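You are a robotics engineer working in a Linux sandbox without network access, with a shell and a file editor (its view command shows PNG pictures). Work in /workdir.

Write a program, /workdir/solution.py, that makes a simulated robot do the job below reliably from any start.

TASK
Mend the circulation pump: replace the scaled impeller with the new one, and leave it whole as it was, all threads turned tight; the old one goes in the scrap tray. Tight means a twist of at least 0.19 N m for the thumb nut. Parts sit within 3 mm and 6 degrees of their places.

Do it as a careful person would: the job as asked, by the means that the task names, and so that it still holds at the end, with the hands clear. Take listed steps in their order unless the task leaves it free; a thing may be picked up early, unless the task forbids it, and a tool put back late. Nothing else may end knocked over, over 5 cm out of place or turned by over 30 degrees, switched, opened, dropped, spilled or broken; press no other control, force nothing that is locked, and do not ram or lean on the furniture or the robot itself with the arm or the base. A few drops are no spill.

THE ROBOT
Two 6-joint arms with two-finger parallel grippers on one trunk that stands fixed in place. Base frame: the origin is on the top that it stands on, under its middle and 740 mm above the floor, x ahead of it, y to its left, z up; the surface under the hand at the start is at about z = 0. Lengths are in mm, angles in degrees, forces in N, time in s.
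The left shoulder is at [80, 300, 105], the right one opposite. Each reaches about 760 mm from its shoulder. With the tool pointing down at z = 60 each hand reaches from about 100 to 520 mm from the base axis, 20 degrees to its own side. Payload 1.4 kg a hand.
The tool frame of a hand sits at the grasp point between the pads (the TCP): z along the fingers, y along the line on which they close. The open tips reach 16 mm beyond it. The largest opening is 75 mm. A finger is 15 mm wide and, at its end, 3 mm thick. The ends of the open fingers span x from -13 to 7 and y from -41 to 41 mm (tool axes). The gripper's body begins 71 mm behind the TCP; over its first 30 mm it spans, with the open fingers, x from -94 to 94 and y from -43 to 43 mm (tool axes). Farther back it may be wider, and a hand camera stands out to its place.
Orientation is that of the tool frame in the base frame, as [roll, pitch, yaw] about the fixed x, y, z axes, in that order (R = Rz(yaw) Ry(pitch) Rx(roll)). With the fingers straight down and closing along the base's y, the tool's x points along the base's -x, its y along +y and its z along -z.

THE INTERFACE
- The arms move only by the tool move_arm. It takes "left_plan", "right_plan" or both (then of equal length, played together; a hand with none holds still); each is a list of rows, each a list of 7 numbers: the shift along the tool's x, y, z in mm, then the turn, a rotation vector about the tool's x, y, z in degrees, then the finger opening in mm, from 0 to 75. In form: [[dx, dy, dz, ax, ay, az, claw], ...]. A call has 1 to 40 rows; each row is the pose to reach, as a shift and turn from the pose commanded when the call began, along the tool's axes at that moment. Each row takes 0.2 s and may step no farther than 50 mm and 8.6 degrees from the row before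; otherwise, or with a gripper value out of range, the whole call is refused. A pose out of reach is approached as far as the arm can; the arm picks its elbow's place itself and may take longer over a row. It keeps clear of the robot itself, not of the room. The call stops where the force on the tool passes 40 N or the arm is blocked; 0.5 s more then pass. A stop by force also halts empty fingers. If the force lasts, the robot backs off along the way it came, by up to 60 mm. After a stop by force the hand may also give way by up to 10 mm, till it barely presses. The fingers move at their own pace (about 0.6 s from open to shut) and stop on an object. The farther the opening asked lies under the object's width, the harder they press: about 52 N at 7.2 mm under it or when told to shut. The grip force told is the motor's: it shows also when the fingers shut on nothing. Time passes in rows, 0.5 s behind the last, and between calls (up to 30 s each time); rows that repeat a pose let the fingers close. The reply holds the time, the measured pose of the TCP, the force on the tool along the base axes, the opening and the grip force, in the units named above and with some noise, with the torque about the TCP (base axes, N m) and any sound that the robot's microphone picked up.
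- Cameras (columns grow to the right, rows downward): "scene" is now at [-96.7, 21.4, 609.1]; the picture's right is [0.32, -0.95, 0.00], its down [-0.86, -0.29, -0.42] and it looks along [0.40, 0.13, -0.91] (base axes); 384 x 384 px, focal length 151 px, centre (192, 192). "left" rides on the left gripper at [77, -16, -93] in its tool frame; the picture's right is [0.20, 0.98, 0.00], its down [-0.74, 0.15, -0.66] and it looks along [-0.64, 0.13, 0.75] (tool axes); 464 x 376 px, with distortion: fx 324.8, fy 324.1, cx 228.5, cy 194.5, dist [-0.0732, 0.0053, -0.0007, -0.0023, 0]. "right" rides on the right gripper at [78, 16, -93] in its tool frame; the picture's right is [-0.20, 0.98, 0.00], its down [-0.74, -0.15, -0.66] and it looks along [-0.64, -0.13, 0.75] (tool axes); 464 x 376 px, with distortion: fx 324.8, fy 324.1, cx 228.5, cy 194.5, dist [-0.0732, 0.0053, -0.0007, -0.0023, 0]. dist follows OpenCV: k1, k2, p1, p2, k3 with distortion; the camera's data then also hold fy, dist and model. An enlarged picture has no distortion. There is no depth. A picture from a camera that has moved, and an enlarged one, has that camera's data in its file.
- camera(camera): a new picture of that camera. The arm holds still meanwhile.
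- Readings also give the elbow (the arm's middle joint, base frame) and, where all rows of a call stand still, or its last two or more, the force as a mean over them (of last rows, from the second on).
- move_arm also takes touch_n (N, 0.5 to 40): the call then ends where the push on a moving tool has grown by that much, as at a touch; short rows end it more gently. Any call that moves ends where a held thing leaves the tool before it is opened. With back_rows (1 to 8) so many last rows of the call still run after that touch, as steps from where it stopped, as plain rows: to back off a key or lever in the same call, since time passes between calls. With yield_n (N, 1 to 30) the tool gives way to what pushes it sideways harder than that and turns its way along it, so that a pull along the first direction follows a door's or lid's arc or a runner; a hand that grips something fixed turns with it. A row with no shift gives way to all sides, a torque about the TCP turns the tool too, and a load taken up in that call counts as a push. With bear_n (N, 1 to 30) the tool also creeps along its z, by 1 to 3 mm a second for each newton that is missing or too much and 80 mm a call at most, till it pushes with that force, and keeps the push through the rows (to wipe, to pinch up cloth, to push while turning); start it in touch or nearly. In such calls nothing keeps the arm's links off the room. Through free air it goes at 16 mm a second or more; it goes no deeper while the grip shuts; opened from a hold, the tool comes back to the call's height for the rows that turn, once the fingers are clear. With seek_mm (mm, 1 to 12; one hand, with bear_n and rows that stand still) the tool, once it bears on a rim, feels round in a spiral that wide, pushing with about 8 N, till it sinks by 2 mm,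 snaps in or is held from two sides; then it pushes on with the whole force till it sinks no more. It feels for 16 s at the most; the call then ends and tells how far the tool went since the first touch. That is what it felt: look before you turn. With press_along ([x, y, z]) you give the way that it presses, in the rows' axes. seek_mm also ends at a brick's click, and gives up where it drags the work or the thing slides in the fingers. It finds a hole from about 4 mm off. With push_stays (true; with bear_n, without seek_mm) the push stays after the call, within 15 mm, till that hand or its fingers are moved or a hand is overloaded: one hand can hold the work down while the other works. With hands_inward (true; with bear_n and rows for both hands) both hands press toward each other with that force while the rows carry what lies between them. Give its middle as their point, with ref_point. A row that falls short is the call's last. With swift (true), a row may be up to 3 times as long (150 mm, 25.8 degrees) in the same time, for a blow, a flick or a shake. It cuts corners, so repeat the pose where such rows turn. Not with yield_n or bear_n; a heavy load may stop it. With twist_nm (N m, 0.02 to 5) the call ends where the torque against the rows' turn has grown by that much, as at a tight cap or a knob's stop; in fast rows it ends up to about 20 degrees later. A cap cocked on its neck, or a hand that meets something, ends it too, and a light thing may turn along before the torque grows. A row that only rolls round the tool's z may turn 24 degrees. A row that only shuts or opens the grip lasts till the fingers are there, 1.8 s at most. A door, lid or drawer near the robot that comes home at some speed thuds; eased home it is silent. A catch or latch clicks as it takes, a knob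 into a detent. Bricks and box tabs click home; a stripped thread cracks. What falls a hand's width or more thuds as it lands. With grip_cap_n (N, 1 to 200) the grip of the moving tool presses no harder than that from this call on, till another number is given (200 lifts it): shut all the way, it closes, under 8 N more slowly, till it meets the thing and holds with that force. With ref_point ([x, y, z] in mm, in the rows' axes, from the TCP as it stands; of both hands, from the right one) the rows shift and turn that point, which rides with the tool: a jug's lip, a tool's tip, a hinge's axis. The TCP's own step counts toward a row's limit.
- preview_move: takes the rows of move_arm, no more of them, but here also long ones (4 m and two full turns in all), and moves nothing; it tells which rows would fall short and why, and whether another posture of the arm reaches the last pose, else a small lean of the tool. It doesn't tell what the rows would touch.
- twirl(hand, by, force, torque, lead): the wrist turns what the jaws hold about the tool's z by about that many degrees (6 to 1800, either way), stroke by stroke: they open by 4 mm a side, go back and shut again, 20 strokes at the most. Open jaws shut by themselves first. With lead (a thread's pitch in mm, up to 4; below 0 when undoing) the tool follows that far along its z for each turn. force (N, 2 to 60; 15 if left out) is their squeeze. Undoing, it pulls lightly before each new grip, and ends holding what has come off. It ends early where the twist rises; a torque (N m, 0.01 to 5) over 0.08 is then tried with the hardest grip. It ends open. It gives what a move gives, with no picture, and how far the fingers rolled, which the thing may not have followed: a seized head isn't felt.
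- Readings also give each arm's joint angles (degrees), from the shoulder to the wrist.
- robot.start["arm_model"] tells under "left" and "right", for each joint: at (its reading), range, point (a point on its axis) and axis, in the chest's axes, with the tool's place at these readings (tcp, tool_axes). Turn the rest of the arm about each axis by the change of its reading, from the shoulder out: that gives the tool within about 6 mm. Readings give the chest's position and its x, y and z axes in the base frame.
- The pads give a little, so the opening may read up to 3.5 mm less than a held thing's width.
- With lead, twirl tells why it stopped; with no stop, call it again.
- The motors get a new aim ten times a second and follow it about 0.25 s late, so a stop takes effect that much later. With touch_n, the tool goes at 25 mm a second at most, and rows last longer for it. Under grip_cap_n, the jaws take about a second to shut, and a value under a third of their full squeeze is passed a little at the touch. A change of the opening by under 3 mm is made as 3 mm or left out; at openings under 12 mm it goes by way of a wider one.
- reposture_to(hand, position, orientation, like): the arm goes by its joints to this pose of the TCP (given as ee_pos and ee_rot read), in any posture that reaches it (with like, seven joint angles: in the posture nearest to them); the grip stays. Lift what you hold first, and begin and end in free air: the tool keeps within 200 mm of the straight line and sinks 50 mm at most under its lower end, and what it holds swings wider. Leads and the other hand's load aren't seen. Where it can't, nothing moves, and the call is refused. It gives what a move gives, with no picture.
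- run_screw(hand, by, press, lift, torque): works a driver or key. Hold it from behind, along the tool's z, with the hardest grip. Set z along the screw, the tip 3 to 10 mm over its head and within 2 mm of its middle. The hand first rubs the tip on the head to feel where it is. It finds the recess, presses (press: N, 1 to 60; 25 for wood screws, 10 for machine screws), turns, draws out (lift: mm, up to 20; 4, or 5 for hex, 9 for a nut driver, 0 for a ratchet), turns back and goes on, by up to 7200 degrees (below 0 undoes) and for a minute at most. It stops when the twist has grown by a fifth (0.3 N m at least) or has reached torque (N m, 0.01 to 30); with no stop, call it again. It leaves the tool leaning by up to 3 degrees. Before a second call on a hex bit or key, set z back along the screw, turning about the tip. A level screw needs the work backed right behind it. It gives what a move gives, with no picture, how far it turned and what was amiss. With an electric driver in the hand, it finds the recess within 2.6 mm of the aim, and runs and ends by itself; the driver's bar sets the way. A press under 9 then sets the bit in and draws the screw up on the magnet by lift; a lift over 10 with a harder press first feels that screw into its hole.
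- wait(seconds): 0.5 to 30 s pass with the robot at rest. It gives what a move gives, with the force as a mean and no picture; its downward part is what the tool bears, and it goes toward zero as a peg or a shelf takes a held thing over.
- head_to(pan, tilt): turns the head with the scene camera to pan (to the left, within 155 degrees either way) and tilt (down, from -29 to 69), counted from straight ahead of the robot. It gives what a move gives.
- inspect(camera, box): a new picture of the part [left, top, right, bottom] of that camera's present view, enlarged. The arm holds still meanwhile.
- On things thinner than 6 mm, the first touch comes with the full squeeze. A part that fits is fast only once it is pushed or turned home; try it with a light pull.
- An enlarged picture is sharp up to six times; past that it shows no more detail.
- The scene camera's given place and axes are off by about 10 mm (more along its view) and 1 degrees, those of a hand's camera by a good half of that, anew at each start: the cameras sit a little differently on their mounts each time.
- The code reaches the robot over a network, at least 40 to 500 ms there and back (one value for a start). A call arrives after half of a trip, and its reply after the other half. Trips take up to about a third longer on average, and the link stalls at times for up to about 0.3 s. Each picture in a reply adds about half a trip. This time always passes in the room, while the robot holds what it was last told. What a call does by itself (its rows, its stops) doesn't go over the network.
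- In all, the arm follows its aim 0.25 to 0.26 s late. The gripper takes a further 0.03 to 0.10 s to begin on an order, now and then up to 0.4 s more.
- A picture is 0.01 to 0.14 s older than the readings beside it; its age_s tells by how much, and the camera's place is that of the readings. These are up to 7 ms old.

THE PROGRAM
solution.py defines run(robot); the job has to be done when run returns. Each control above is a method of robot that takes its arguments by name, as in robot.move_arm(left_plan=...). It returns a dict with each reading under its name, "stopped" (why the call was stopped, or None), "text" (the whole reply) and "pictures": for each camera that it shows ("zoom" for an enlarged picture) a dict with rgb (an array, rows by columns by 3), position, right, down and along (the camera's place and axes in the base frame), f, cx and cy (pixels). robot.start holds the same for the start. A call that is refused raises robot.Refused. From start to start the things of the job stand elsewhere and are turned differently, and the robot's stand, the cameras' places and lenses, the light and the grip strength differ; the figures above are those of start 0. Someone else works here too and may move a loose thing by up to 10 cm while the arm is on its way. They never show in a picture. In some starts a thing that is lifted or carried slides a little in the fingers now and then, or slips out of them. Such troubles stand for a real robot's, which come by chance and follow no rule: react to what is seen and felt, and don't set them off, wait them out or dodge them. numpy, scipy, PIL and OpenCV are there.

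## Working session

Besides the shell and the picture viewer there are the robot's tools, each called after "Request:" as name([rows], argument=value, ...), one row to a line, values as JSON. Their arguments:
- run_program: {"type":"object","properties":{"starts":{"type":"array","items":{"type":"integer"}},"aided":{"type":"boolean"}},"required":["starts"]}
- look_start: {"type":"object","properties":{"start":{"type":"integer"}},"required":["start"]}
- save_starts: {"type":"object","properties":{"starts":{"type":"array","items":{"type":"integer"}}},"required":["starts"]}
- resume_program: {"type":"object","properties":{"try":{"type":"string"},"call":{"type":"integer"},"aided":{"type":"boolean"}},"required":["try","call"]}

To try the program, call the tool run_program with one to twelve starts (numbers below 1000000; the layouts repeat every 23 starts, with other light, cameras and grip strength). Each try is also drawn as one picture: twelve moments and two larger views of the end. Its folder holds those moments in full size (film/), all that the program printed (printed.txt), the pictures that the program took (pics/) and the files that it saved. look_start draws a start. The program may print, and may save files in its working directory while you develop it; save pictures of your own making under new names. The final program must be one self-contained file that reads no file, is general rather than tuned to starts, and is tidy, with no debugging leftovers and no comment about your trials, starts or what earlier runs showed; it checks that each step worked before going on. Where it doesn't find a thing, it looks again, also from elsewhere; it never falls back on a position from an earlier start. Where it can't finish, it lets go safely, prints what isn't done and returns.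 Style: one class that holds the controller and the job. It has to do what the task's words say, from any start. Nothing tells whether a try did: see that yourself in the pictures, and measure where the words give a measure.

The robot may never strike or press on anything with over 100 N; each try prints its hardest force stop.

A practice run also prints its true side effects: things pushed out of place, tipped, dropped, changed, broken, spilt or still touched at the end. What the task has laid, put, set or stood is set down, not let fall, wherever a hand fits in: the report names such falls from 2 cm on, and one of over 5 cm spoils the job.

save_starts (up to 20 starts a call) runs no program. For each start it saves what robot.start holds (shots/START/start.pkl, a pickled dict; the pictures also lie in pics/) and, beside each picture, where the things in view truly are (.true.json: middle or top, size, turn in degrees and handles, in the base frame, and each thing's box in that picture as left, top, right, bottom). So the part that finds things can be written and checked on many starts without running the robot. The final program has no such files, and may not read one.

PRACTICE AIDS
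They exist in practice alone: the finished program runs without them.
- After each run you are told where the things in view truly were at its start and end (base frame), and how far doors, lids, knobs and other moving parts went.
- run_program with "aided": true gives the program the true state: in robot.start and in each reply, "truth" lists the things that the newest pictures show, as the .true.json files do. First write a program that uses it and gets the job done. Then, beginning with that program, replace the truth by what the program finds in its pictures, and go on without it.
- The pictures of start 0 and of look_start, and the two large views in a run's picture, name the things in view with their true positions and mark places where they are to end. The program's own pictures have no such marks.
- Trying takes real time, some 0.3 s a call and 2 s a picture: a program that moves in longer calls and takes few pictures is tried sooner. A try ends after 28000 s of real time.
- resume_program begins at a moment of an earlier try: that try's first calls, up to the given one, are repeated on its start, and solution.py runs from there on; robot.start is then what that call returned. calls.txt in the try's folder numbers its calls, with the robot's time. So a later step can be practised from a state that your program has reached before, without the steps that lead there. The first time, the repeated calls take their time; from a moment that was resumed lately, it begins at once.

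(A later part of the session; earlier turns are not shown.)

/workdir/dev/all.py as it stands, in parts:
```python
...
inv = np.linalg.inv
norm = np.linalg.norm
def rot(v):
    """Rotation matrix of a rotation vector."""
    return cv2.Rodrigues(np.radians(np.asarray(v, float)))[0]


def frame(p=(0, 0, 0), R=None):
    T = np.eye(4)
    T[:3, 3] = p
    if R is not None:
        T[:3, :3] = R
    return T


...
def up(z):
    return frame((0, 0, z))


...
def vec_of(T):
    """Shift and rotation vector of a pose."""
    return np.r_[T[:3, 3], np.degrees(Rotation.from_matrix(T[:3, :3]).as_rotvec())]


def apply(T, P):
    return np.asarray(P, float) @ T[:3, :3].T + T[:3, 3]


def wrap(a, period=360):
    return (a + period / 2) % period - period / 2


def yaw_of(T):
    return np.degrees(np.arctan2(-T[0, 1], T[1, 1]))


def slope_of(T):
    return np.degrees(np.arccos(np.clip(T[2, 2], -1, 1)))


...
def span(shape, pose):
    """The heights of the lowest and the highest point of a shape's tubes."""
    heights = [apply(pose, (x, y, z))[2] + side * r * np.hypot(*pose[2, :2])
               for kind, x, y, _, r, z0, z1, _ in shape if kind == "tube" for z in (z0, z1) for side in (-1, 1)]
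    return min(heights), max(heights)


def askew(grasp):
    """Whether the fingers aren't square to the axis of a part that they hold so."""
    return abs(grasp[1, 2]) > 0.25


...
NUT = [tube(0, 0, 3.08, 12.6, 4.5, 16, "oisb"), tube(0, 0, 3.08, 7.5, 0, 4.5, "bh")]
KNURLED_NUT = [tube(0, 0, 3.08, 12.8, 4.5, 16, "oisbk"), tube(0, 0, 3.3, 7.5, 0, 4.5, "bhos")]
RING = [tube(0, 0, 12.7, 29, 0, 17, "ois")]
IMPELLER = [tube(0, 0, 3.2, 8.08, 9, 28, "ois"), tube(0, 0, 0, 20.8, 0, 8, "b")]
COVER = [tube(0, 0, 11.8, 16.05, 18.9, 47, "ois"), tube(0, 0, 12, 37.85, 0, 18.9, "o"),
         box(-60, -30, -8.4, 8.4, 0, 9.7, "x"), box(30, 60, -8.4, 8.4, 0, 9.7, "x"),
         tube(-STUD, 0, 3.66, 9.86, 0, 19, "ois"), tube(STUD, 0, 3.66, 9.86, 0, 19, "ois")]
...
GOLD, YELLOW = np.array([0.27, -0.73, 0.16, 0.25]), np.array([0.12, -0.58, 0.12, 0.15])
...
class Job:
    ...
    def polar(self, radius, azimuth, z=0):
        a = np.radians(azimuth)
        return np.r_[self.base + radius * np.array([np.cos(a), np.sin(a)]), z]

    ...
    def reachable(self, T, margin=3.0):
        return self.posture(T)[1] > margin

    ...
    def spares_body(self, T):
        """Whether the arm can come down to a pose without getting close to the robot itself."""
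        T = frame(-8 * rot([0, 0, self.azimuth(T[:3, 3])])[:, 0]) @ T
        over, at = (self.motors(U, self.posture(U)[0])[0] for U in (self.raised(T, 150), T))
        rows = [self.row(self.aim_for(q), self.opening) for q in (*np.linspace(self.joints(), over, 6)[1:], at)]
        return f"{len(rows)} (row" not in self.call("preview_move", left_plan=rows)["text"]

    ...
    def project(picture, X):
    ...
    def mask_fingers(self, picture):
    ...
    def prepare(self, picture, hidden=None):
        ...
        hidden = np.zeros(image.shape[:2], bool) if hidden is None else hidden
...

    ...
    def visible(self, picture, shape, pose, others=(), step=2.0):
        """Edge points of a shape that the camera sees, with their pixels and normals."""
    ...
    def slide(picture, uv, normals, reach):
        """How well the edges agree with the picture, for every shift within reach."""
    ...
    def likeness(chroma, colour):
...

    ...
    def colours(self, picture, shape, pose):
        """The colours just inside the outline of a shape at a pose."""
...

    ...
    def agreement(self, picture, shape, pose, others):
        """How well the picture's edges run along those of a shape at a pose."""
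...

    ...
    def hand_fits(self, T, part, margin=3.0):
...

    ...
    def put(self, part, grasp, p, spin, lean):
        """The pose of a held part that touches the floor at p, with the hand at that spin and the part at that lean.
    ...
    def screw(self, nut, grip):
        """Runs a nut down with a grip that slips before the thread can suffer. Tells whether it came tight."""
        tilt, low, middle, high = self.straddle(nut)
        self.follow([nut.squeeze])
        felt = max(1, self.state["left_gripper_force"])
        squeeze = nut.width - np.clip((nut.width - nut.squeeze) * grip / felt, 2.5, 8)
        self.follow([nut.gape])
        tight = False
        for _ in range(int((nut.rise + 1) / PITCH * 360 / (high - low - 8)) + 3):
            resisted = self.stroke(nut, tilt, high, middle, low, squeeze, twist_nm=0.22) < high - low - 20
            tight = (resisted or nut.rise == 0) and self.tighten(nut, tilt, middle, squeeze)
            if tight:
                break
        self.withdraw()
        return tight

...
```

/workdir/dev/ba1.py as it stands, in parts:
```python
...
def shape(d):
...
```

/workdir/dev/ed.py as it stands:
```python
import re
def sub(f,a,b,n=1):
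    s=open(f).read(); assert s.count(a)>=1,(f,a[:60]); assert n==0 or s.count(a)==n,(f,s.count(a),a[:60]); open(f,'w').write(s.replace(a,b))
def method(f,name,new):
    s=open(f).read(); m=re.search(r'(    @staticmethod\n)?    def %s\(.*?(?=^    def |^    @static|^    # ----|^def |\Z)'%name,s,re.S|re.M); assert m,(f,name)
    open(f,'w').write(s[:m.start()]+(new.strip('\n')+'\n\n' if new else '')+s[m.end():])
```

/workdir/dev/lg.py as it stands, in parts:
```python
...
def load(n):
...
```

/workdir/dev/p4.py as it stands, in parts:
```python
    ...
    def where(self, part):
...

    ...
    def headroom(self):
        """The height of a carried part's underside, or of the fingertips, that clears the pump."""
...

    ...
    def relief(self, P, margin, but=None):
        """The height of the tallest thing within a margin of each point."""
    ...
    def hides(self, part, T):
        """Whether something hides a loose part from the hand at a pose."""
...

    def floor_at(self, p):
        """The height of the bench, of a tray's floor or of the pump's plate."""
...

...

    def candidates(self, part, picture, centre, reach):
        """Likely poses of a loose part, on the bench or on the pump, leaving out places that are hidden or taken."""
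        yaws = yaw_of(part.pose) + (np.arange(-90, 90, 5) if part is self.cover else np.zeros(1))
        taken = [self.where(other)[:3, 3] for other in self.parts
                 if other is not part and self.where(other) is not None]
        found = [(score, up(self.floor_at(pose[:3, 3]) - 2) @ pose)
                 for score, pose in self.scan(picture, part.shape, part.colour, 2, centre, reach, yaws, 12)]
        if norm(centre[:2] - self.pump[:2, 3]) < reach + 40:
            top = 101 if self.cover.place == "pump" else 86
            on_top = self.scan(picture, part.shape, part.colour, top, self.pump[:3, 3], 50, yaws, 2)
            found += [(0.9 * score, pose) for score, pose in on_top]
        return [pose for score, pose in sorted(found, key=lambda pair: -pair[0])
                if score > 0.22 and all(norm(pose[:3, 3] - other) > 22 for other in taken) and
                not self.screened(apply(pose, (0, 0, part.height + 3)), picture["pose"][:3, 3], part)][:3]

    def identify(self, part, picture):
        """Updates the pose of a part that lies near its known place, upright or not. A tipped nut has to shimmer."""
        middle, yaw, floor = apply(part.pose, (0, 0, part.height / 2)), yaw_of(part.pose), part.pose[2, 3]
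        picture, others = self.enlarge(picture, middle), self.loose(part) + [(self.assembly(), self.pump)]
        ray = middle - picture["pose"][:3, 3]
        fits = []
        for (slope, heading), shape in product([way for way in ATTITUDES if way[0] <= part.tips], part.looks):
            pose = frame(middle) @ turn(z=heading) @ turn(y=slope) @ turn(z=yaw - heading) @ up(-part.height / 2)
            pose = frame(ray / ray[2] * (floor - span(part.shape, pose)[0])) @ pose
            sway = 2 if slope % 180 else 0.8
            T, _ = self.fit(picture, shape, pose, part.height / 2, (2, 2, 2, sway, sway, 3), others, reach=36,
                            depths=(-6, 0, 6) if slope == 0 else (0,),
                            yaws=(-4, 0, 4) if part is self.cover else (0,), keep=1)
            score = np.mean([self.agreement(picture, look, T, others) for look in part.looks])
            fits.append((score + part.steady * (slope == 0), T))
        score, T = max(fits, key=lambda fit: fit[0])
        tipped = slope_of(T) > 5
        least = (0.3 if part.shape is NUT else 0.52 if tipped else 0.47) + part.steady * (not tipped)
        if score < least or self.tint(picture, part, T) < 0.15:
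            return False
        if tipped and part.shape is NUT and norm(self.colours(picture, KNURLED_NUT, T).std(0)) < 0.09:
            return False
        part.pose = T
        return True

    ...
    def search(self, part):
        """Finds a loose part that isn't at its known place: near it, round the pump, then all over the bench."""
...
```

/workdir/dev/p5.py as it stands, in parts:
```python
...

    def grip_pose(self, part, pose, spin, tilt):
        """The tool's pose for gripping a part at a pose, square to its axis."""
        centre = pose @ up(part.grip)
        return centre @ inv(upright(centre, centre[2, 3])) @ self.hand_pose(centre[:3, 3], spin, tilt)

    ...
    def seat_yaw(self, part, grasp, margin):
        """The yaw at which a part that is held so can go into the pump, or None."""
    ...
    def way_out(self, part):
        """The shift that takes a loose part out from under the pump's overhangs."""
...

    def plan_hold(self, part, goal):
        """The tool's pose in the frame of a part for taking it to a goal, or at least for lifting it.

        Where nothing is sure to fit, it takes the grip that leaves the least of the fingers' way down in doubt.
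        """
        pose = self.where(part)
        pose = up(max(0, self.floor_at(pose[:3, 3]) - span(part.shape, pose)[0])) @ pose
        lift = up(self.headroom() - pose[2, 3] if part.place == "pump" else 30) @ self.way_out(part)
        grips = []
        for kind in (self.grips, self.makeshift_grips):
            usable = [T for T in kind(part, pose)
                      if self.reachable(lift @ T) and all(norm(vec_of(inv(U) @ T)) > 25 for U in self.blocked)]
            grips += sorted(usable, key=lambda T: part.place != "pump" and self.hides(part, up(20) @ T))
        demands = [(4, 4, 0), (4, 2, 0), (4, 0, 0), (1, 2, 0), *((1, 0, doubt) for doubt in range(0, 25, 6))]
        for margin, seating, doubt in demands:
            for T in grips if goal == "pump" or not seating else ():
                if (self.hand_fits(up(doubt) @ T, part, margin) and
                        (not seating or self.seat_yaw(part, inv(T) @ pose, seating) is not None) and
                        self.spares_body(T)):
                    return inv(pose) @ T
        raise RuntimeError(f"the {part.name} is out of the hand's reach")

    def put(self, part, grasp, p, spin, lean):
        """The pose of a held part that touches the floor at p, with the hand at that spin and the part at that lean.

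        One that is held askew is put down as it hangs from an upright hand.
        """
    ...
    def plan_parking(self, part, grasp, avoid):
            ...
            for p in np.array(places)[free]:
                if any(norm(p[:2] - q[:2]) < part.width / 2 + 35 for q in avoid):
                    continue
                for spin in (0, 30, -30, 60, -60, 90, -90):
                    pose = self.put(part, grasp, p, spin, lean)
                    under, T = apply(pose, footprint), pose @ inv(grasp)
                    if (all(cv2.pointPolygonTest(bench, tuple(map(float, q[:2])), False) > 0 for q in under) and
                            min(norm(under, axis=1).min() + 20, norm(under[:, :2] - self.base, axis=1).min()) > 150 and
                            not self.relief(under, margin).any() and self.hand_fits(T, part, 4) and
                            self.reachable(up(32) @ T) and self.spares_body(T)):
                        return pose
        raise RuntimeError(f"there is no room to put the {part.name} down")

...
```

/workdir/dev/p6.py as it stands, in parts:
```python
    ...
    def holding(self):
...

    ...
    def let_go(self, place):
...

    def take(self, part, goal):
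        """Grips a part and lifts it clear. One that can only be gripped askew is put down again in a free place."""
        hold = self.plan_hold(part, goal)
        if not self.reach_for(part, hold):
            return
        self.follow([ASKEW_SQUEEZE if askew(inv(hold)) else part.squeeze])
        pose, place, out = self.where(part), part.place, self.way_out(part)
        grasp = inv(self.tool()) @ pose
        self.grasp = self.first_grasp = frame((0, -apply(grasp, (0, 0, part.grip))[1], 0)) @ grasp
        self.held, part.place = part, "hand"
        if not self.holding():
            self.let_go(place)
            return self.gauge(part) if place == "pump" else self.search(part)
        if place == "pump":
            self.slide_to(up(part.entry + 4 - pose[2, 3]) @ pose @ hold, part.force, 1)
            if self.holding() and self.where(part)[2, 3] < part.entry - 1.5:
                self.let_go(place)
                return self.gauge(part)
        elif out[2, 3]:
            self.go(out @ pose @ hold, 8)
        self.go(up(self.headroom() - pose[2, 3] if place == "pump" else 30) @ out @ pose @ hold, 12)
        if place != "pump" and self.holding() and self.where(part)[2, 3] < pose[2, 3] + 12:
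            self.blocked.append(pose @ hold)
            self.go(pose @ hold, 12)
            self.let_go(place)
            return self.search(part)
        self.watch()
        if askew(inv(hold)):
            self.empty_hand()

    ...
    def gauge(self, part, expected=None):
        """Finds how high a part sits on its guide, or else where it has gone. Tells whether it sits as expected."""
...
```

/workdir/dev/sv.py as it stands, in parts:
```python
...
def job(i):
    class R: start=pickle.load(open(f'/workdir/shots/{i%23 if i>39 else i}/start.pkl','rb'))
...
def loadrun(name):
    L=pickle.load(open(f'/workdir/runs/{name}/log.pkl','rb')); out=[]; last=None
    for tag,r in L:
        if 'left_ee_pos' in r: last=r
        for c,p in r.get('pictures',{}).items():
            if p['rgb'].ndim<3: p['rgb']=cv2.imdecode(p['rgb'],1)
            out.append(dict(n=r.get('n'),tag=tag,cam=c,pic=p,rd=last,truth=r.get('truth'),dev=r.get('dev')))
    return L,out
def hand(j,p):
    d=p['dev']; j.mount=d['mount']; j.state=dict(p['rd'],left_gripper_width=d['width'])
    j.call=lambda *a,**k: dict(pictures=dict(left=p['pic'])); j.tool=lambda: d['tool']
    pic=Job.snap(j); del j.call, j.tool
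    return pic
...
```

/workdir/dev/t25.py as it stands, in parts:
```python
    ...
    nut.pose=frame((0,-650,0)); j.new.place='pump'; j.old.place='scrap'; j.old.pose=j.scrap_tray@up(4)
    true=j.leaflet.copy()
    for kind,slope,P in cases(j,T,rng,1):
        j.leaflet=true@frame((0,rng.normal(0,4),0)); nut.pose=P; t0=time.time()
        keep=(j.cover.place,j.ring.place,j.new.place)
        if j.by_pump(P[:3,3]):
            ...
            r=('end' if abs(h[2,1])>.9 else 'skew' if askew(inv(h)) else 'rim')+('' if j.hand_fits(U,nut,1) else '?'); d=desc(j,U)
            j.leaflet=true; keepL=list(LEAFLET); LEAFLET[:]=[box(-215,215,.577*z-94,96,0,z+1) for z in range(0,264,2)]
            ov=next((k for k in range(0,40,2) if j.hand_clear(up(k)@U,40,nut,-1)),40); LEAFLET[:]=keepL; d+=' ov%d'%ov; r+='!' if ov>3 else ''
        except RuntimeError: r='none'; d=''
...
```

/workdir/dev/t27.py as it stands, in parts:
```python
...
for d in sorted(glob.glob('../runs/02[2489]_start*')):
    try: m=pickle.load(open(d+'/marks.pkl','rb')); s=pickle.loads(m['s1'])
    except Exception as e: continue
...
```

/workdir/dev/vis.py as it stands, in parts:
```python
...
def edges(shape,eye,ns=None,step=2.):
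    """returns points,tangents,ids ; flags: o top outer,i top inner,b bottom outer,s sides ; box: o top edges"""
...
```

View /tmp/a.png

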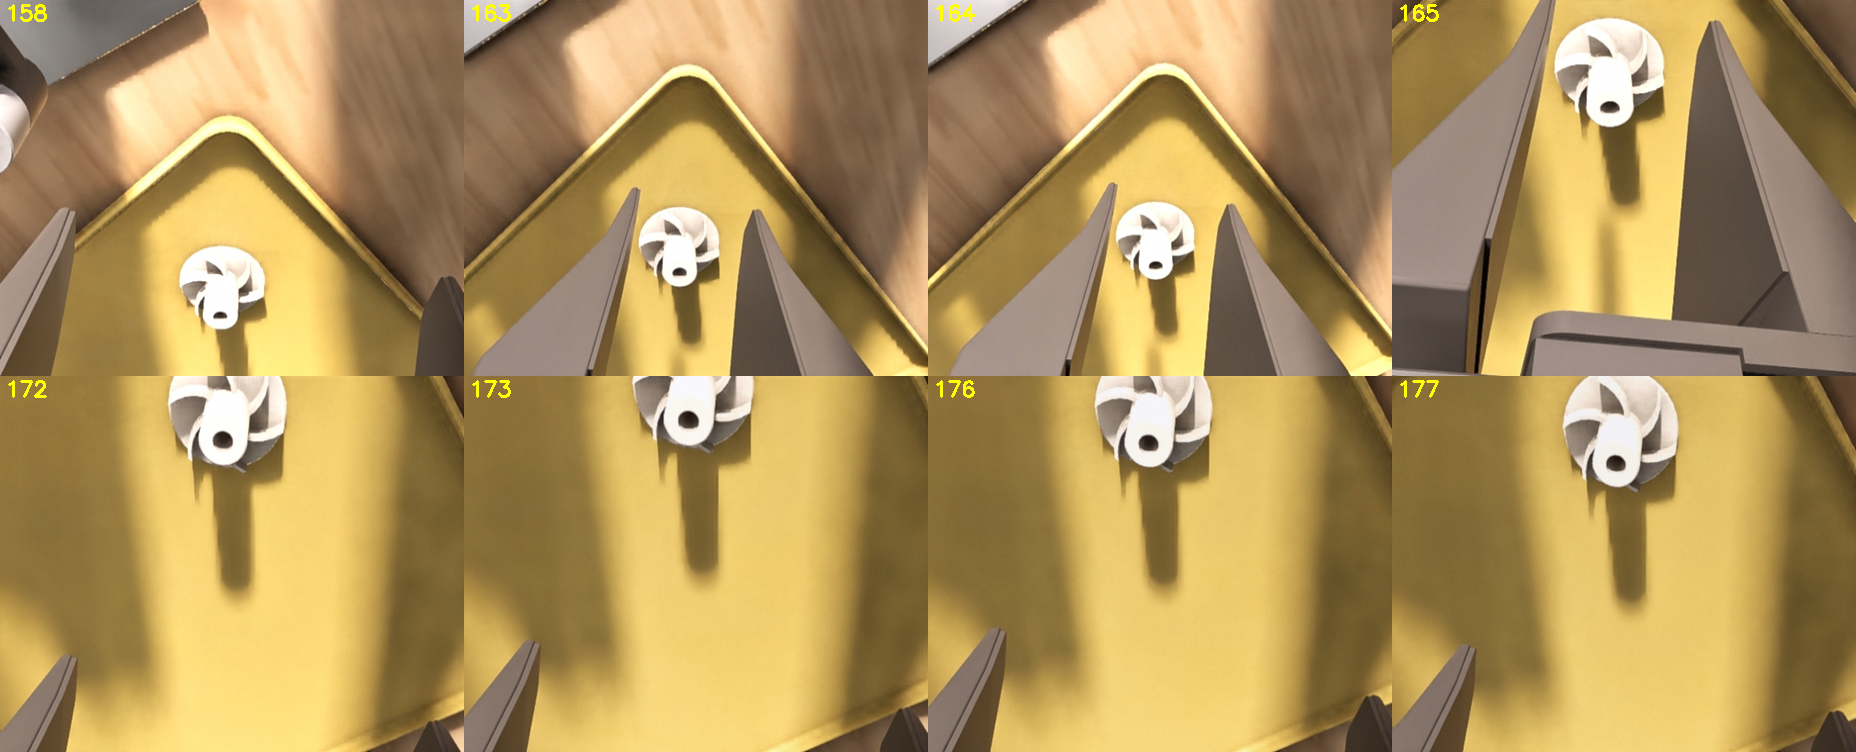

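```bash
cd /workdir/dev; cat > t28.py <<'E'
from sv import *
import re
# 1. identify scores, true and false
TP,FP=[],[]
for f in sorted(glob.glob('../runs/02[489]*/dbg.txt')):
    last=None
    for l in open(f):
        m=re.match(r'\s*ident (\d+) thumb nut True (.*) -> slope (\d+) \| true (\[.*?\]) tilt (\d+).* err \[(.*)\]',l)
        if m and l!=last:
            sc=dict((int(a),float(b)) for a,b in (x.split(':') for x in m[2].split())); sl=int(m[3]); s=sc[min(sc,key=lambda k:abs(k-sl))]
            e=norm([float(x) for x in m[6].split()]); (TP if e<14 else FP).append((s,sl,int(m[5]),f.split('/')[2][4:],int(m[1]),round(e)))
        last=l
print(len(TP),'lowest true',sorted(TP)[:14]); print('false',sorted(FP,reverse=True)[:30])
# 2. lifts
Z=[]
for d in sorted(glob.glob('../runs/02[89]_start*')):
    L=[(t,r) for t,r in pickle.load(open(d+'/log.pkl','rb')) if 'left_gripper_width' in r]
    for (t0,a),(t1,b),(t2,c) in zip(L,L[1:],L[2:]):
        if a['left_gripper_force']<5 and b['left_gripper_force']>15 and c['left_gripper_force']>15 and b['left_ee_pos'][2]<50: Z.append((round(c['left_ee_pos'][2]-b['left_ee_pos'][2],1),b['left_gripper_width'],d[-8:],b['n']))
print(len(Z),sorted(Z)[:12])
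# 3. parking in start 14
d='../runs/029_start14'; s=pickle.loads(pickle.load(open(d+'/marks.pkl','rb'))['r0']); j=job(14); j.__dict__.update(s); j.spares_body=lambda T:True
for p in j.parts: p.shape=next(x for x in (NUT,RING,COVER,IMPELLER) if x[0][4]==p.shape[0][4])
L=pickle.load(open(d+'/log.pkl','rb')); g=[r['dev']['grasp'] for t,r in L if 'dev' in r][-1]; nut=[n for n in j.nuts if n.place!='pump'][0]; j.held=nut; nut.place='hand'
g=g@frame((-1,.1,-.1)); j.grasp=g
T=j.put(nut,g,j.polar(280,40),0,0)@inv(g); print('tips',apply(T,[(6,20,15.8),(-7,20,15.8)])[:,2],'fits',j.hand_fits(T,nut,4),j.hand_fits(up(3)@T,nut,4))
E
python t28.py 2>&1 | sed 's/np.float64//g' | cut -c1-1500
```

```text
129 lowest true [(0.32, 0, 0, 'start7', 396, 5), (0.32, 0, 0, 'start7', 430, 3), (0.32, 0, 0, 'start7', 496, 4), (0.33, 0, 0, 'start7', 183, 6), (0.33, 0, 0, 'start7', 463, 4), (0.33, 1, 0, 'start7', 363, 4), (0.35, 0, 0, 'start7', 217, 4), (0.35, 0, 90, 'start4', 155, 3), (0.36, 1, 0, 'start7', 150, 5), (0.37, 89, 90, 'start7', 330, 4), (0.38, 0, 0, 'start16', 165, 8), (0.38, 88, 90, 'start8', 202, 7), (0.38, 178, 180, 'start7', 296, 5), (0.39, 0, 0, 'start8', 295, 3)]
false [(0.71, 179, 1, 'start13', 377, 52), (0.62, 178, 1, 'start101', 497, 41), (0.61, 178, 1, 'start101', 516, 41), (0.6, 179, 1, 'start101', 534, 41), (0.58, 136, 0, 'start0', 457, 217), (0.57, 93, 0, 'start0', 363, 336), (0.55, 125, 0, 'start0', 482, 463), (0.53, 178, 1, 'start6', 388, 57), (0.51, 131, 0, 'start0', 490, 454), (0.51, 91, 0, 'start0', 255, 332), (0.51, 42, 0, 'start0', 486, 428), (0.5, 96, 0, 'start0', 461, 246), (0.45, 89, 0, 'start0', 435, 236), (0.39, 21, 88, 'start20', 580, 42), (0.36, 45, 88, 'start20', 570, 20), (0.34, 124, 0, 'start0', 504, 457), (0.31, 55, 0, 'start0', 298, 251), (0.31, 55, 0, 'start0',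 181, 253), (0.31, 55, 0, 'start0', 158, 250), (0.3, 56, 0, 'start0', 451, 250), (0.3, 55, 0, 'start0', 430, 248), (0.3, 54, 0, 'start0', 358, 251), (0.3, 53, 0, 'start0', 249, 250)]
138 [(14.4, 16.0, '_start20', 495), (14.5, 24.7, '9_start1', 187), (16.7, 27.6, '9_start1', 337), (17.7, 24.3, '_start11', 196), (17.9, 24.8, '_start11', 356), (18.1, 15.8, '_start20', 541), (18.1, 24.4, '8_start7', 311), (18.2, 27.7, '_start20', 364), (19.6, 24.4, '8_start3', 134), (20.7, 24.3, '_start11', 258), (20.8, 24.6, '_start13', 171), (21.1, 15.6, '8_start5', 507)]
Traceback (most recent call last):
  File "/workdir/dev/t28.py", line 24, in <module>
    L=pickle.load(open(d+'/log.pkl','rb')); g=[r['dev']['grasp'] for t,r in L if 'dev' in r][-1]; nut=[n for n in j.nuts if n.place!='pump'][0]; j.held=nut; nut.place='hand'
                                               ~~~~~~~~^^^^^^^^^
KeyError: 'grasp'
```

```bash
cd /workdir/dev; cat > t29.py <<'E'
# crops + features for accepted nut identifications
from sv import *
out=[]
for d in sorted(glob.glob('../runs/02[3489]_start*')):
    name=d.split('/')[-1]
    try: L,o=loadrun(name)
    except Exception: continue
    j=job(int(name.split('start')[1])%23)
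    for p in o:
        dv=p['dev']
        if not dv or 'ident' not in dv or not dv['ident']['ok'] or dv['ident']['name']!='thumb nut': continue
        I=dv['ident']; T=I['after']; c=apply(T,(0,0,8))
        tr=[np.array(t['centre']) for t in (p['truth'] or []) if t['name']=='thumb nut']
        if I['truth']: tr.append(np.array(I['truth']['centre']))
        e=min([norm(c-t) for t in tr]+[999])
        j.state=dict(p['rd'],left_gripper_width=dv['width']); j.tool=lambda: dv['tool']
        pic=j.mask_fingers(dict(p['pic'],pose=dv['pose']))
        cam=inv(pic['pose']); uv=j.project(pic,apply(cam,c)); r=22*pic['f']/apply(cam,c)[2]
        M=np.array([[48/r,0,48-uv[0]*48/r],[0,48/r,48-uv[1]*48/r]]); crop=cv2.warpAffine(pic['rgb'],M,(96,96))
        ag=[j.agreement(pic,s,T,[]) for s in (NUT,KNURLED_NUT)]
        col=j.colours(pic,KNURLED_NUT,T)
        out.append(dict(run=name,n=p['n'],e=e,slope=slope_of(T),ag=ag,crop=crop,shim=norm(col.std(0)),tint=j.likeness(col,GOLD).mean(),npts=len(col),pic={k:v for k,v in pic.items() if k not in('image','slant')},T=T))
pickle.dump(out,open('/tmp/idn.pkl','wb'))
F=[x for x in out if x['e']>60]; P=sorted([x for x in out if x['e']<14],key=lambda x:np.mean(x['ag']))
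print(len(out),len(P),len(F))
rows=[]
for S in (F[:16],P[:16],[x for x in P if x['slope']>10][:16]):
    ims=[]
    for x in S:
        im=np.vstack([x['crop'][...,::-1],np.zeros((30,96,3),np.uint8)]).copy(); cv2.putText(im,'%s %d s%d'%(x['run'].split('start')[1],x['n'],x['slope']),(1,108),0,.38,(0,255,255)); cv2.putText(im,'%.2f %.2f %.2f'%(*x['ag'],x['shim']),(1,122),0,.36,(0,255,255)); ims.append(im)
    rows.append(np.hstack(ims+[np.zeros((126,96,3),np.uint8)]*(16-len(ims))))
cv2.imwrite('/tmp/a.png',np.vstack(rows))
E
python t29.py 2>&1 | tail; sed -i "s/if 'dev' in r\]/if 'grasp' in r.get('dev',{})]/" t28.py; python t28.py 2>&1 | tail -1
```

```text
168 144 17
tips [-0.14  6.3 ] fits False True
```

View /tmp/a.png

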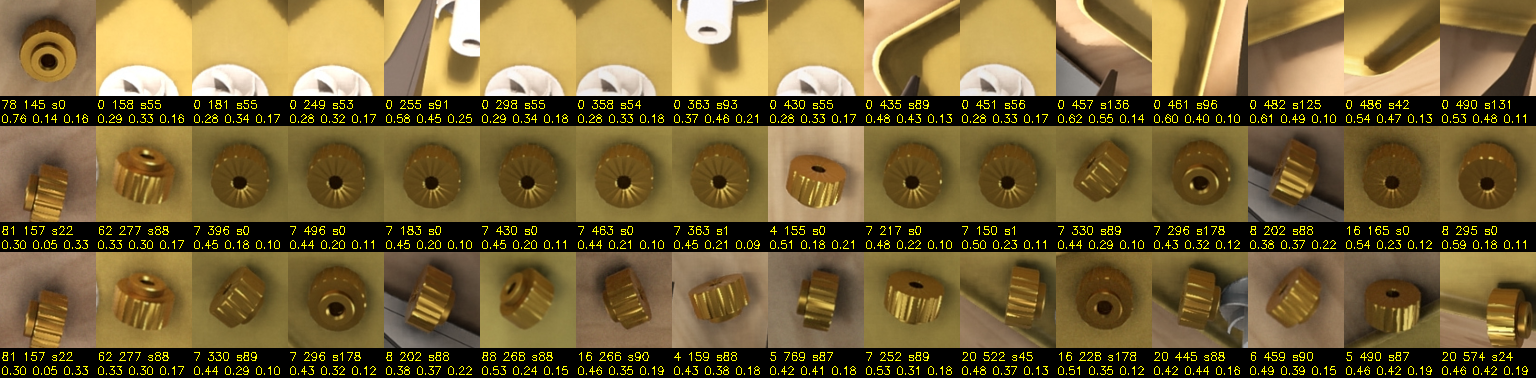

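```bash
cd /workdir/dev; cat > t30.py <<'E'
from sv import *
out=pickle.load(open('/tmp/idn.pkl','rb')); j=job(0); R=[]
for x in out:
    pic=j.prepare(x['pic'],x['pic']['hidden']); cam=inv(pic['pose']); T=x['T']; f=[]
    for shape in (NUT,KNURLED_NUT):
        _,uv,n=j.visible(pic,shape,cam@T,(),1.0)
        a=np.degrees(np.arctan2(n[:,1],n[:,0]))
        s=[j.slide(pic,uv[m],n[m],0)[0,0] for m in (np.abs(wrap(a-b,180))<30 for b in range(0,180,30))]
        f.append(min(s))
    c=j.colours(pic,KNURLED_NUT,T)
    R.append((x['e'],x['slope'],*f,np.median(c[:,0]),np.median(c[:,1]),x['npts'],x['run'][4:],x['n']))
for lab,S in (('false',[r for r in R if r[0]>60]),('true',sorted([r for r in R if r[0]<14],key=lambda r:r[2])[:16])):
    print(lab)
    for r in S: print('  s%3d  min %.2f %.2f  chroma %.2f %.2f n%d'%r[1:7],*r[7:])
P=np.array([r[1:6] for r in R if r[0]<14]); print(np.percentile(P,[0,2,10,50,100],axis=0))
E
python t30.py
```

```text
false
  s  0  min 0.74 0.08  chroma 0.27 -0.83 n227 start78 145
  s 55  min -0.01 -0.03  chroma 0.14 -0.52 n247 start0 158
  s 55  min -0.01 -0.03  chroma 0.16 -0.52 n246 start0 181
  s 53  min -0.01 -0.03  chroma 0.16 -0.52 n246 start0 249
  s 91  min -0.17 -0.85  chroma 0.17 -0.58 n183 start0 255
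  s 55  min -0.00 -0.03  chroma 0.16 -0.53 n246 start0 298
  s 54  min -0.01 -0.03  chroma 0.15 -0.52 n246 start0 358
  s 93  min -0.32 -0.13  chroma 0.19 -0.61 n247 start0 363
  s 55  min -0.01 -0.03  chroma 0.15 -0.52 n246 start0 430
  s 89  min -0.25 -0.25  chroma 0.17 -0.63 n241 start0 435
  s 56  min -0.01 -0.03  chroma 0.15 -0.52 n246 start0 451
  s136  min -0.14 -0.18  chroma 0.15 -0.45 n234 start0 457
  s 96  min -0.42 -0.46  chroma 0.21 -0.66 n244 start0 461
  s125  min -0.23 -0.25  chroma 0.22 -0.41 n247 start0 482
  s 42  min -0.03 -0.13  chroma 0.19 -0.59 n244 start0 486
  s131  min -0.14 -0.22  chroma 0.21 -0.46 n229 start0 490
  s124  min -0.31 -0.29  chroma 0.21 -0.55 n247 start0 504
true
  s 88  min -0.41 -0.26  chroma 0.25 -0.77 n245 start20 445
  s 92  min -0.39 -0.17  chroma 0.24 -0.65 n247 start5 284
  s 45  min -0.26 -0.31  chroma 0.17 -0.61 n246 start20 522
  s 84  min -0.17 -0.04  chroma 0.33 -0.75 n246 start16 298
  s 91  min -0.15 -0.05  chroma 0.21 -0.59 n246 start5 587
  s 24  min -0.12 -0.10  chroma 0.19 -0.65 n244 start20 574
  s 91  min -0.11 -0.07  chroma 0.25 -0.59 n246 start4 229
  s 92  min -0.11 -0.17  chroma 0.24 -0.63 n247 start10 275
  s 87  min -0.09 0.20  chroma 0.25 -0.75 n199 start5 769
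  s 88  min -0.09 0.00  chroma 0.25 -0.68 n246 start5 258
  s 90  min -0.06 -0.15  chroma 0.26 -0.61 n246 start8 236
  s 87  min -0.06 -0.14  chroma 0.35 -0.81 n197 start19 291
  s 88  min -0.03 0.07  chroma 0.24 -0.72 n207 start5 319
  s 88  min -0.01 -0.08  chroma 0.27 -0.77 n202 start4 487
  s 88  min -0.01 -0.32  chroma 0.24 -0.70 n208 start5 838
  s 87  min 0.05 -0.54  chroma 0.27 -0.79 n199 start4 426
[[  0.09  -0.41  -0.54   0.08  -0.99]
 [  0.09  -0.18  -0.26   0.16  -0.9 ]
 [  0.33   0.01  -0.03   0.21  -0.86]
 [  0.93   0.56   0.24   0.28  -0.82]
 [179.8    0.93   0.4    0.49  -0.54]]
```

```bash
cd /workdir/dev; cat > t30.py <<'E'
from sv import *
out=pickle.load(open('/tmp/idn.pkl','rb')); j=job(0); R=[]
for x in out:
    pic=j.prepare(x['pic'],x['pic']['hidden']); cam=inv(pic['pose']); T=x['T']
    _,uv,n=j.visible(pic,KNURLED_NUT,cam@T,(),1.0); u,v=uv.round().astype(int).T; s=pic['slant'][:,v,u]
    m=norm(s,axis=0)
    G=np.array([(a,b,c) for a in np.arange(-9,10,1.5) for b in np.arange(-9,10,1.5) for c in (6,8,10,12,14) if a*a+b*b<82]); q=j.project(pic,apply(cam@T,G)).round().astype(int)
    q=np.clip(q,0,np.array(pic['hidden'].shape[::-1])-1); s2=pic['slant'][:,q[:,1],q[:,0]]; m2=norm(s2,axis=0)
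    R.append((x['e'],x['slope'],m.mean(),m.mean()-norm(s.mean(1)),np.mean(m>.15),m2.mean(),m2.mean()-norm(s2.mean(1)),x['run'][4:],x['n']))
for lab,S in (('false',[r for r in R if r[0]>60]),('true',sorted([r for r in R if r[0]<14],key=lambda r:r[3])[:14])):
    print(lab)
    for r in S: print('  s%3d  mag %.2f disp %.2f frac %.2f | in mag %.2f disp %.2f'%r[1:7],*r[7:])
P=np.array([r[1:7] for r in R if r[0]<14]); print(np.percentile(P,[0,2,10,50,100],axis=0))
E
python t30.py
```

```text
false
  s  0  mag 0.72 disp 0.66 frac 0.96 | in mag 0.76 disp 0.64 start78 145
  s 55  mag 0.40 disp 0.05 frac 0.51 | in mag 0.04 disp 0.01 start0 158
  s 55  mag 0.40 disp 0.05 frac 0.52 | in mag 0.05 disp 0.01 start0 181
  s 53  mag 0.40 disp 0.05 frac 0.49 | in mag 0.05 disp 0.01 start0 249
  s 91  mag 0.77 disp 0.16 frac 0.90 | in mag 0.17 disp 0.01 start0 255
  s 55  mag 0.41 disp 0.05 frac 0.51 | in mag 0.06 disp 0.02 start0 298
  s 54  mag 0.40 disp 0.05 frac 0.50 | in mag 0.04 disp 0.01 start0 358
  s 93  mag 0.74 disp 0.33 frac 0.92 | in mag 0.36 disp 0.22 start0 363
  s 55  mag 0.40 disp 0.05 frac 0.51 | in mag 0.06 disp 0.01 start0 430
  s 89  mag 0.67 disp 0.09 frac 0.82 | in mag 0.21 disp 0.03 start0 435
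  s 56  mag 0.39 disp 0.04 frac 0.51 | in mag 0.05 disp 0.01 start0 451
  s136  mag 0.73 disp 0.07 frac 0.84 | in mag 0.39 disp 0.03 start0 457
  s 96  mag 0.77 disp 0.02 frac 0.96 | in mag 0.37 disp 0.03 start0 461
  s125  mag 0.70 disp 0.04 frac 0.91 | in mag 0.21 disp 0.04 start0 482
  s 42  mag 0.70 disp 0.16 frac 0.82 | in mag 0.35 disp 0.02 start0 486
  s131  mag 0.66 disp 0.05 frac 0.85 | in mag 0.34 disp 0.05 start0 490
  s124  mag 0.60 disp 0.06 frac 0.84 | in mag 0.26 disp 0.02 start0 504
true
  s 45  mag 0.72 disp 0.15 frac 0.93 | in mag 0.61 disp 0.26 start20 522
  s 24  mag 0.73 disp 0.26 frac 0.93 | in mag 0.56 disp 0.23 start20 574
  s  0  mag 0.46 disp 0.37 frac 0.78 | in mag 0.34 disp 0.33 start16 201
  s  0  mag 0.45 disp 0.38 frac 0.78 | in mag 0.33 disp 0.31 start16 165
  s  0  mag 0.47 disp 0.39 frac 0.75 | in mag 0.37 disp 0.34 start108 539
  s  0  mag 0.50 disp 0.40 frac 0.77 | in mag 0.33 disp 0.30 start108 686
  s  1  mag 0.54 disp 0.40 frac 0.81 | in mag 0.40 disp 0.39 start21 314
  s  1  mag 0.48 disp 0.41 frac 0.84 | in mag 0.40 disp 0.36 start7 150
  s  0  mag 0.46 disp 0.41 frac 0.83 | in mag 0.41 disp 0.36 start7 183
  s  0  mag 0.53 disp 0.41 frac 0.85 | in mag 0.38 disp 0.36 start19 193
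  s  0  mag 0.47 disp 0.42 frac 0.80 | in mag 0.39 disp 0.38 start7 396
  s  1  mag 0.53 disp 0.42 frac 0.84 | in mag 0.40 disp 0.39 start19 326
  s  0  mag 0.55 disp 0.42 frac 0.85 | in mag 0.38 disp 0.36 start19 398
  s  0  mag 0.54 disp 0.42 frac 0.86 | in mag 0.38 disp 0.36 start19 431
[[  0.09   0.45   0.15   0.74   0.33   0.03]
 [  0.09   0.46   0.38   0.78   0.34   0.04]
 [  0.33   0.53   0.43   0.83   0.4    0.18]
 [  0.93   0.64   0.53   0.9    0.53   0.42]
 [179.8    0.82   0.79   1.     0.82   0.78]]
```

```bash
cd /workdir/dev; python - <<'E'
from ed import *
sub('p5.py','''    def grip_pose(self, part, pose, spin, tilt):''','''    def gap_clear(self, T, part, underside, margin):
        """Whether the fingers would close on a loose part without catching a tray's wall as well."""
        gap = apply(T, [(0, y, 16) for y in np.linspace(-part.gape / 2, part.gape / 2, 11)])
        return self.relief(gap, 3 + margin, part).max() < max(gap[:, 2].min() - 6, underside + 7)

    def grip_pose(self, part, pose, spin, tilt):''')
method('p5.py','plan_hold','''
    def plan_hold(self, part, goal):
        """The tool's pose in the frame of a part for taking it to a goal, or at least for lifting it.

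        Where nothing is sure to fit, it takes the grip that would fit if a wall stood a little farther to the side.
        """
        pose = self.where(part)
        floating = span(part.shape, pose)[0] - self.floor_at(pose[:3, 3])
        pose = up(-floating if floating < 8 else 0) @ pose
        lift = up(self.headroom() - pose[2, 3] if part.place == "pump" else 30) @ self.way_out(part)
        grips = []
        for kind in (self.grips, self.makeshift_grips):
            usable = [T for T in kind(part, pose)
                      if self.reachable(lift @ T) and all(norm(vec_of(inv(U) @ T)) > 25 for U in self.blocked)]
            grips += sorted(usable, key=lambda T: part.place != "pump" and self.hides(part, up(20) @ T))
        shifts = (0,) if part.place == "pump" else (0, 4, -4, 8, -8, 12, -12, 16, -16)
        for margin, seating, shift in ((4, 4, 0), (4, 2, 0), (4, 0, 0), (1, 2, 0), *product([1], [0], shifts)):
            for T in grips if goal == "pump" or not seating else ():
                U = frame(rot([0, 0, yaw_of(T)]) @ (shift, 0, 2 * bool(shift))) @ T
                if ((part.place == "pump" or self.gap_clear(U, part, span(part.shape, pose)[0], margin)) and
                        self.hand_fits(U, part, margin) and
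                        (not seating or self.seat_yaw(part, inv(T) @ pose, seating) is not None) and
                        self.spares_body(T)):
                    return inv(pose) @ T
        raise RuntimeError(f"the {part.name} is out of the hand's reach")
''')
sub('p5.py','''not self.relief(under, margin).any() and self.hand_fits(T, part, 4) and
                            self.reachable(up(32) @ T)''','''not self.relief(under, margin).any() and self.hand_fits(up(4) @ T, part, 4) and
                            self.reachable(up(32) @ T)''')
sub('p6.py','''        if not self.holding():
            self.let_go(place)
            return self.gauge(part) if place == "pump" else self.search(part)
''','''        widths = np.array([part.width, part.height] if askew(inv(hold)) else [part.width])
        if np.abs(self.state["left_gripper_width"] - widths).min() > 1.8:
            self.blocked += [pose @ hold] * (place != "pump")
            self.let_go(place)
            return self.gauge(part) if place == "pump" else self.search(part)
''')
sub('p6.py','''        """Grips a part and lifts it clear. One that can only be gripped askew is put down again in a free place."""''','''        """Grips a part and lifts it clear, provided that the opening shows that part alone between the fingers.

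        One that can only be gripped askew is put down again in a free place.
        """''')
sub('p4.py','''    def candidates(self, part''','''    def roundness(self, picture, shape, pose):
        """How much the picture's edges along a shape's outline differ in direction; 0 for straight ones."""
        u, v = self.visible(picture, shape, inv(picture["pose"]) @ pose, (), 1.0)[1].round().astype(int).T
        slant = picture["slant"][:, v, u]
        return (norm(slant, axis=0).sum() - norm(slant.sum(1))) / max(1, len(u))

    def candidates(self, part''')
sub('p4.py','''        if tipped and part.shape is NUT and norm(self.colours(picture, KNURLED_NUT, T).std(0)) < 0.09:
            return False
''','''        if tipped and part.shape is NUT and (norm(self.colours(picture, KNURLED_NUT, T).std(0)) < 0.09 or
                                             self.roundness(picture, KNURLED_NUT, T) < 0.25):
            return False
''')
sub('p4.py','''        """Updates the pose of a part that lies near its known place, upright or not. A tipped nut has to shimmer."""''','''        """Updates the pose of a part that lies near its known place, upright or not.

        A tipped nut has to shimmer and look round, which tells it from the yellow tray's edges.
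        """''')
E
cat > t31.py <<'E'
import pickle,glob,collections,numpy as np
W=collections.defaultdict(list)
for d in sorted(glob.glob('../runs/02[12489]*')):
    try: L=[(t,r) for t,r in pickle.load(open(d+'/log.pkl','rb')) if 'left_gripper_width' in r]
    except Exception: continue
    for (t0,a),(t1,b) in zip(L,L[1:]):
        if t1[0]=='move_arm' and a['left_gripper_force']<5 and not t1[1].get('swift') and t1[1]['left_plan'][-1] in (8,20,24,53) and a['left_gripper_width']>t1[1]['left_plan'][-1]+8: W[t1[1]['left_plan'][-1]].append(b['left_gripper_width'])
for k,v in W.items(): print(k,len(v),dict(sorted(collections.Counter(np.round(np.array(v)*2)/2).items())))
E
python t31.py | sed 's/np.float64//g; s/[()]//g'
python - <<'E'
s=open('t25.py').read()
s=s.replace("true=j.leaflet.copy()","true=j.leaflet.copy(); tt=(j.scrap_tray.copy(),j.parts_tray.copy())")
s=s.replace("nut.pose=P; t0","nut.pose=up(rng.normal(1,2))@P; j.scrap_tray,j.parts_tray=(t@frame([*rng.normal(0,5,2),0]) for t in tt); t0")
s=s.replace("j.leaflet=true; keepL","j.leaflet=true; j.scrap_tray,j.parts_tray=tt; keepL")
s=s.replace("r+='!' if ov>3 else ''","r+='!' if ov>3 else ''; r+='' if j.gap_clear(U,nut,0,-3) or kind=='leaf' else 'CLAMP'")
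s=s.replace("j.leaflet=true\n","j.leaflet=true; j.scrap_tray,j.parts_tray=tt\n")
open('t25.py','w').write(s)
E
export OMP_NUM_THREADS=1; (time python t25.py 0 12) 2>&1 | tail -5 & python t25.py 12 23 2>&1 | tail -5; wait; python t26.py | cut -c1-900
```

```text
24.0 53 {30.5: 8, 31.0: 45}
20.0 276 {20.0: 1, 24.5: 144, 25.0: 129, 27.5: 2}
53.0 48 {56.5: 22, 57.0: 26}
8.0 75 {11.5: 1, 14.5: 18, 15.0: 30, 15.5: 7, 16.0: 19}

real	6m12.270s
user	6m7.331s
sys	0m0.187s
('free', 90) {'end': 1, 'rim': 22}
('free', 180) {'rim': 23}
('free', 0) {'rim': 23}
('free', 22) {'rim': 21, 'skew': 2}
('scrap', 90) {'skew': 2, 'end?': 7, 'end?!': 1, 'end': 13}
('scrap', 180) {'rim?!': 2, 'rim?': 7, 'rim': 14}
('scrap', 0) {'rim': 14, 'rim?': 8, 'rim!': 1}
('scrap', 22) {'rim!': 1, 'skew': 7, 'rim': 12, 'rim?': 2, 'skew?': 1}
('tray', 90) {'end': 19, 'end?': 4}
('tray', 180) {'rim': 15, 'rim?!': 3, 'rim!': 2, 'rim?': 3}
('tray', 0) {'rim': 11, 'rim?': 8, 'none': 1, 'rim?!': 3}
('tray', 22) {'skew': 9, 'rim': 6, 'rim?': 5, 'skew?': 1, 'rim?!': 1, 'rim!': 1}
('plate', 90) {'end': 8, 'rim': 11, 'endCLAMP': 1, 'skew': 3}
('plate', 180) {'rim': 20, 'rim?': 3}
('plate', 0) {'rim': 21, 'rim?!': 2}
('plate', 22) {'rim': 13, 'skew': 10}
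('leaf', 90) {'none': 2, 'skew': 1, 'end?': 7, 'end': 7, 'end?!': 1, 'skew?!': 1}
('leaf', 180) {'rim': 14, 'rim?': 5}
('leaf', 0) {'rim': 8, 'rim?': 9, 'rim?!': 2}
('leaf', 22) {'rim': 6, 'rim?': 2, 'skew': 7, 'rim?!': 2, 'none': 1, 'skew?': 1}
none: [(323, 7, 'leaf', 22), (502, 1, 'leaf', 90), (518, 6, 'leaf', 90), (586, 6, 'tray', 0)]
max t 9.3232262134552
```

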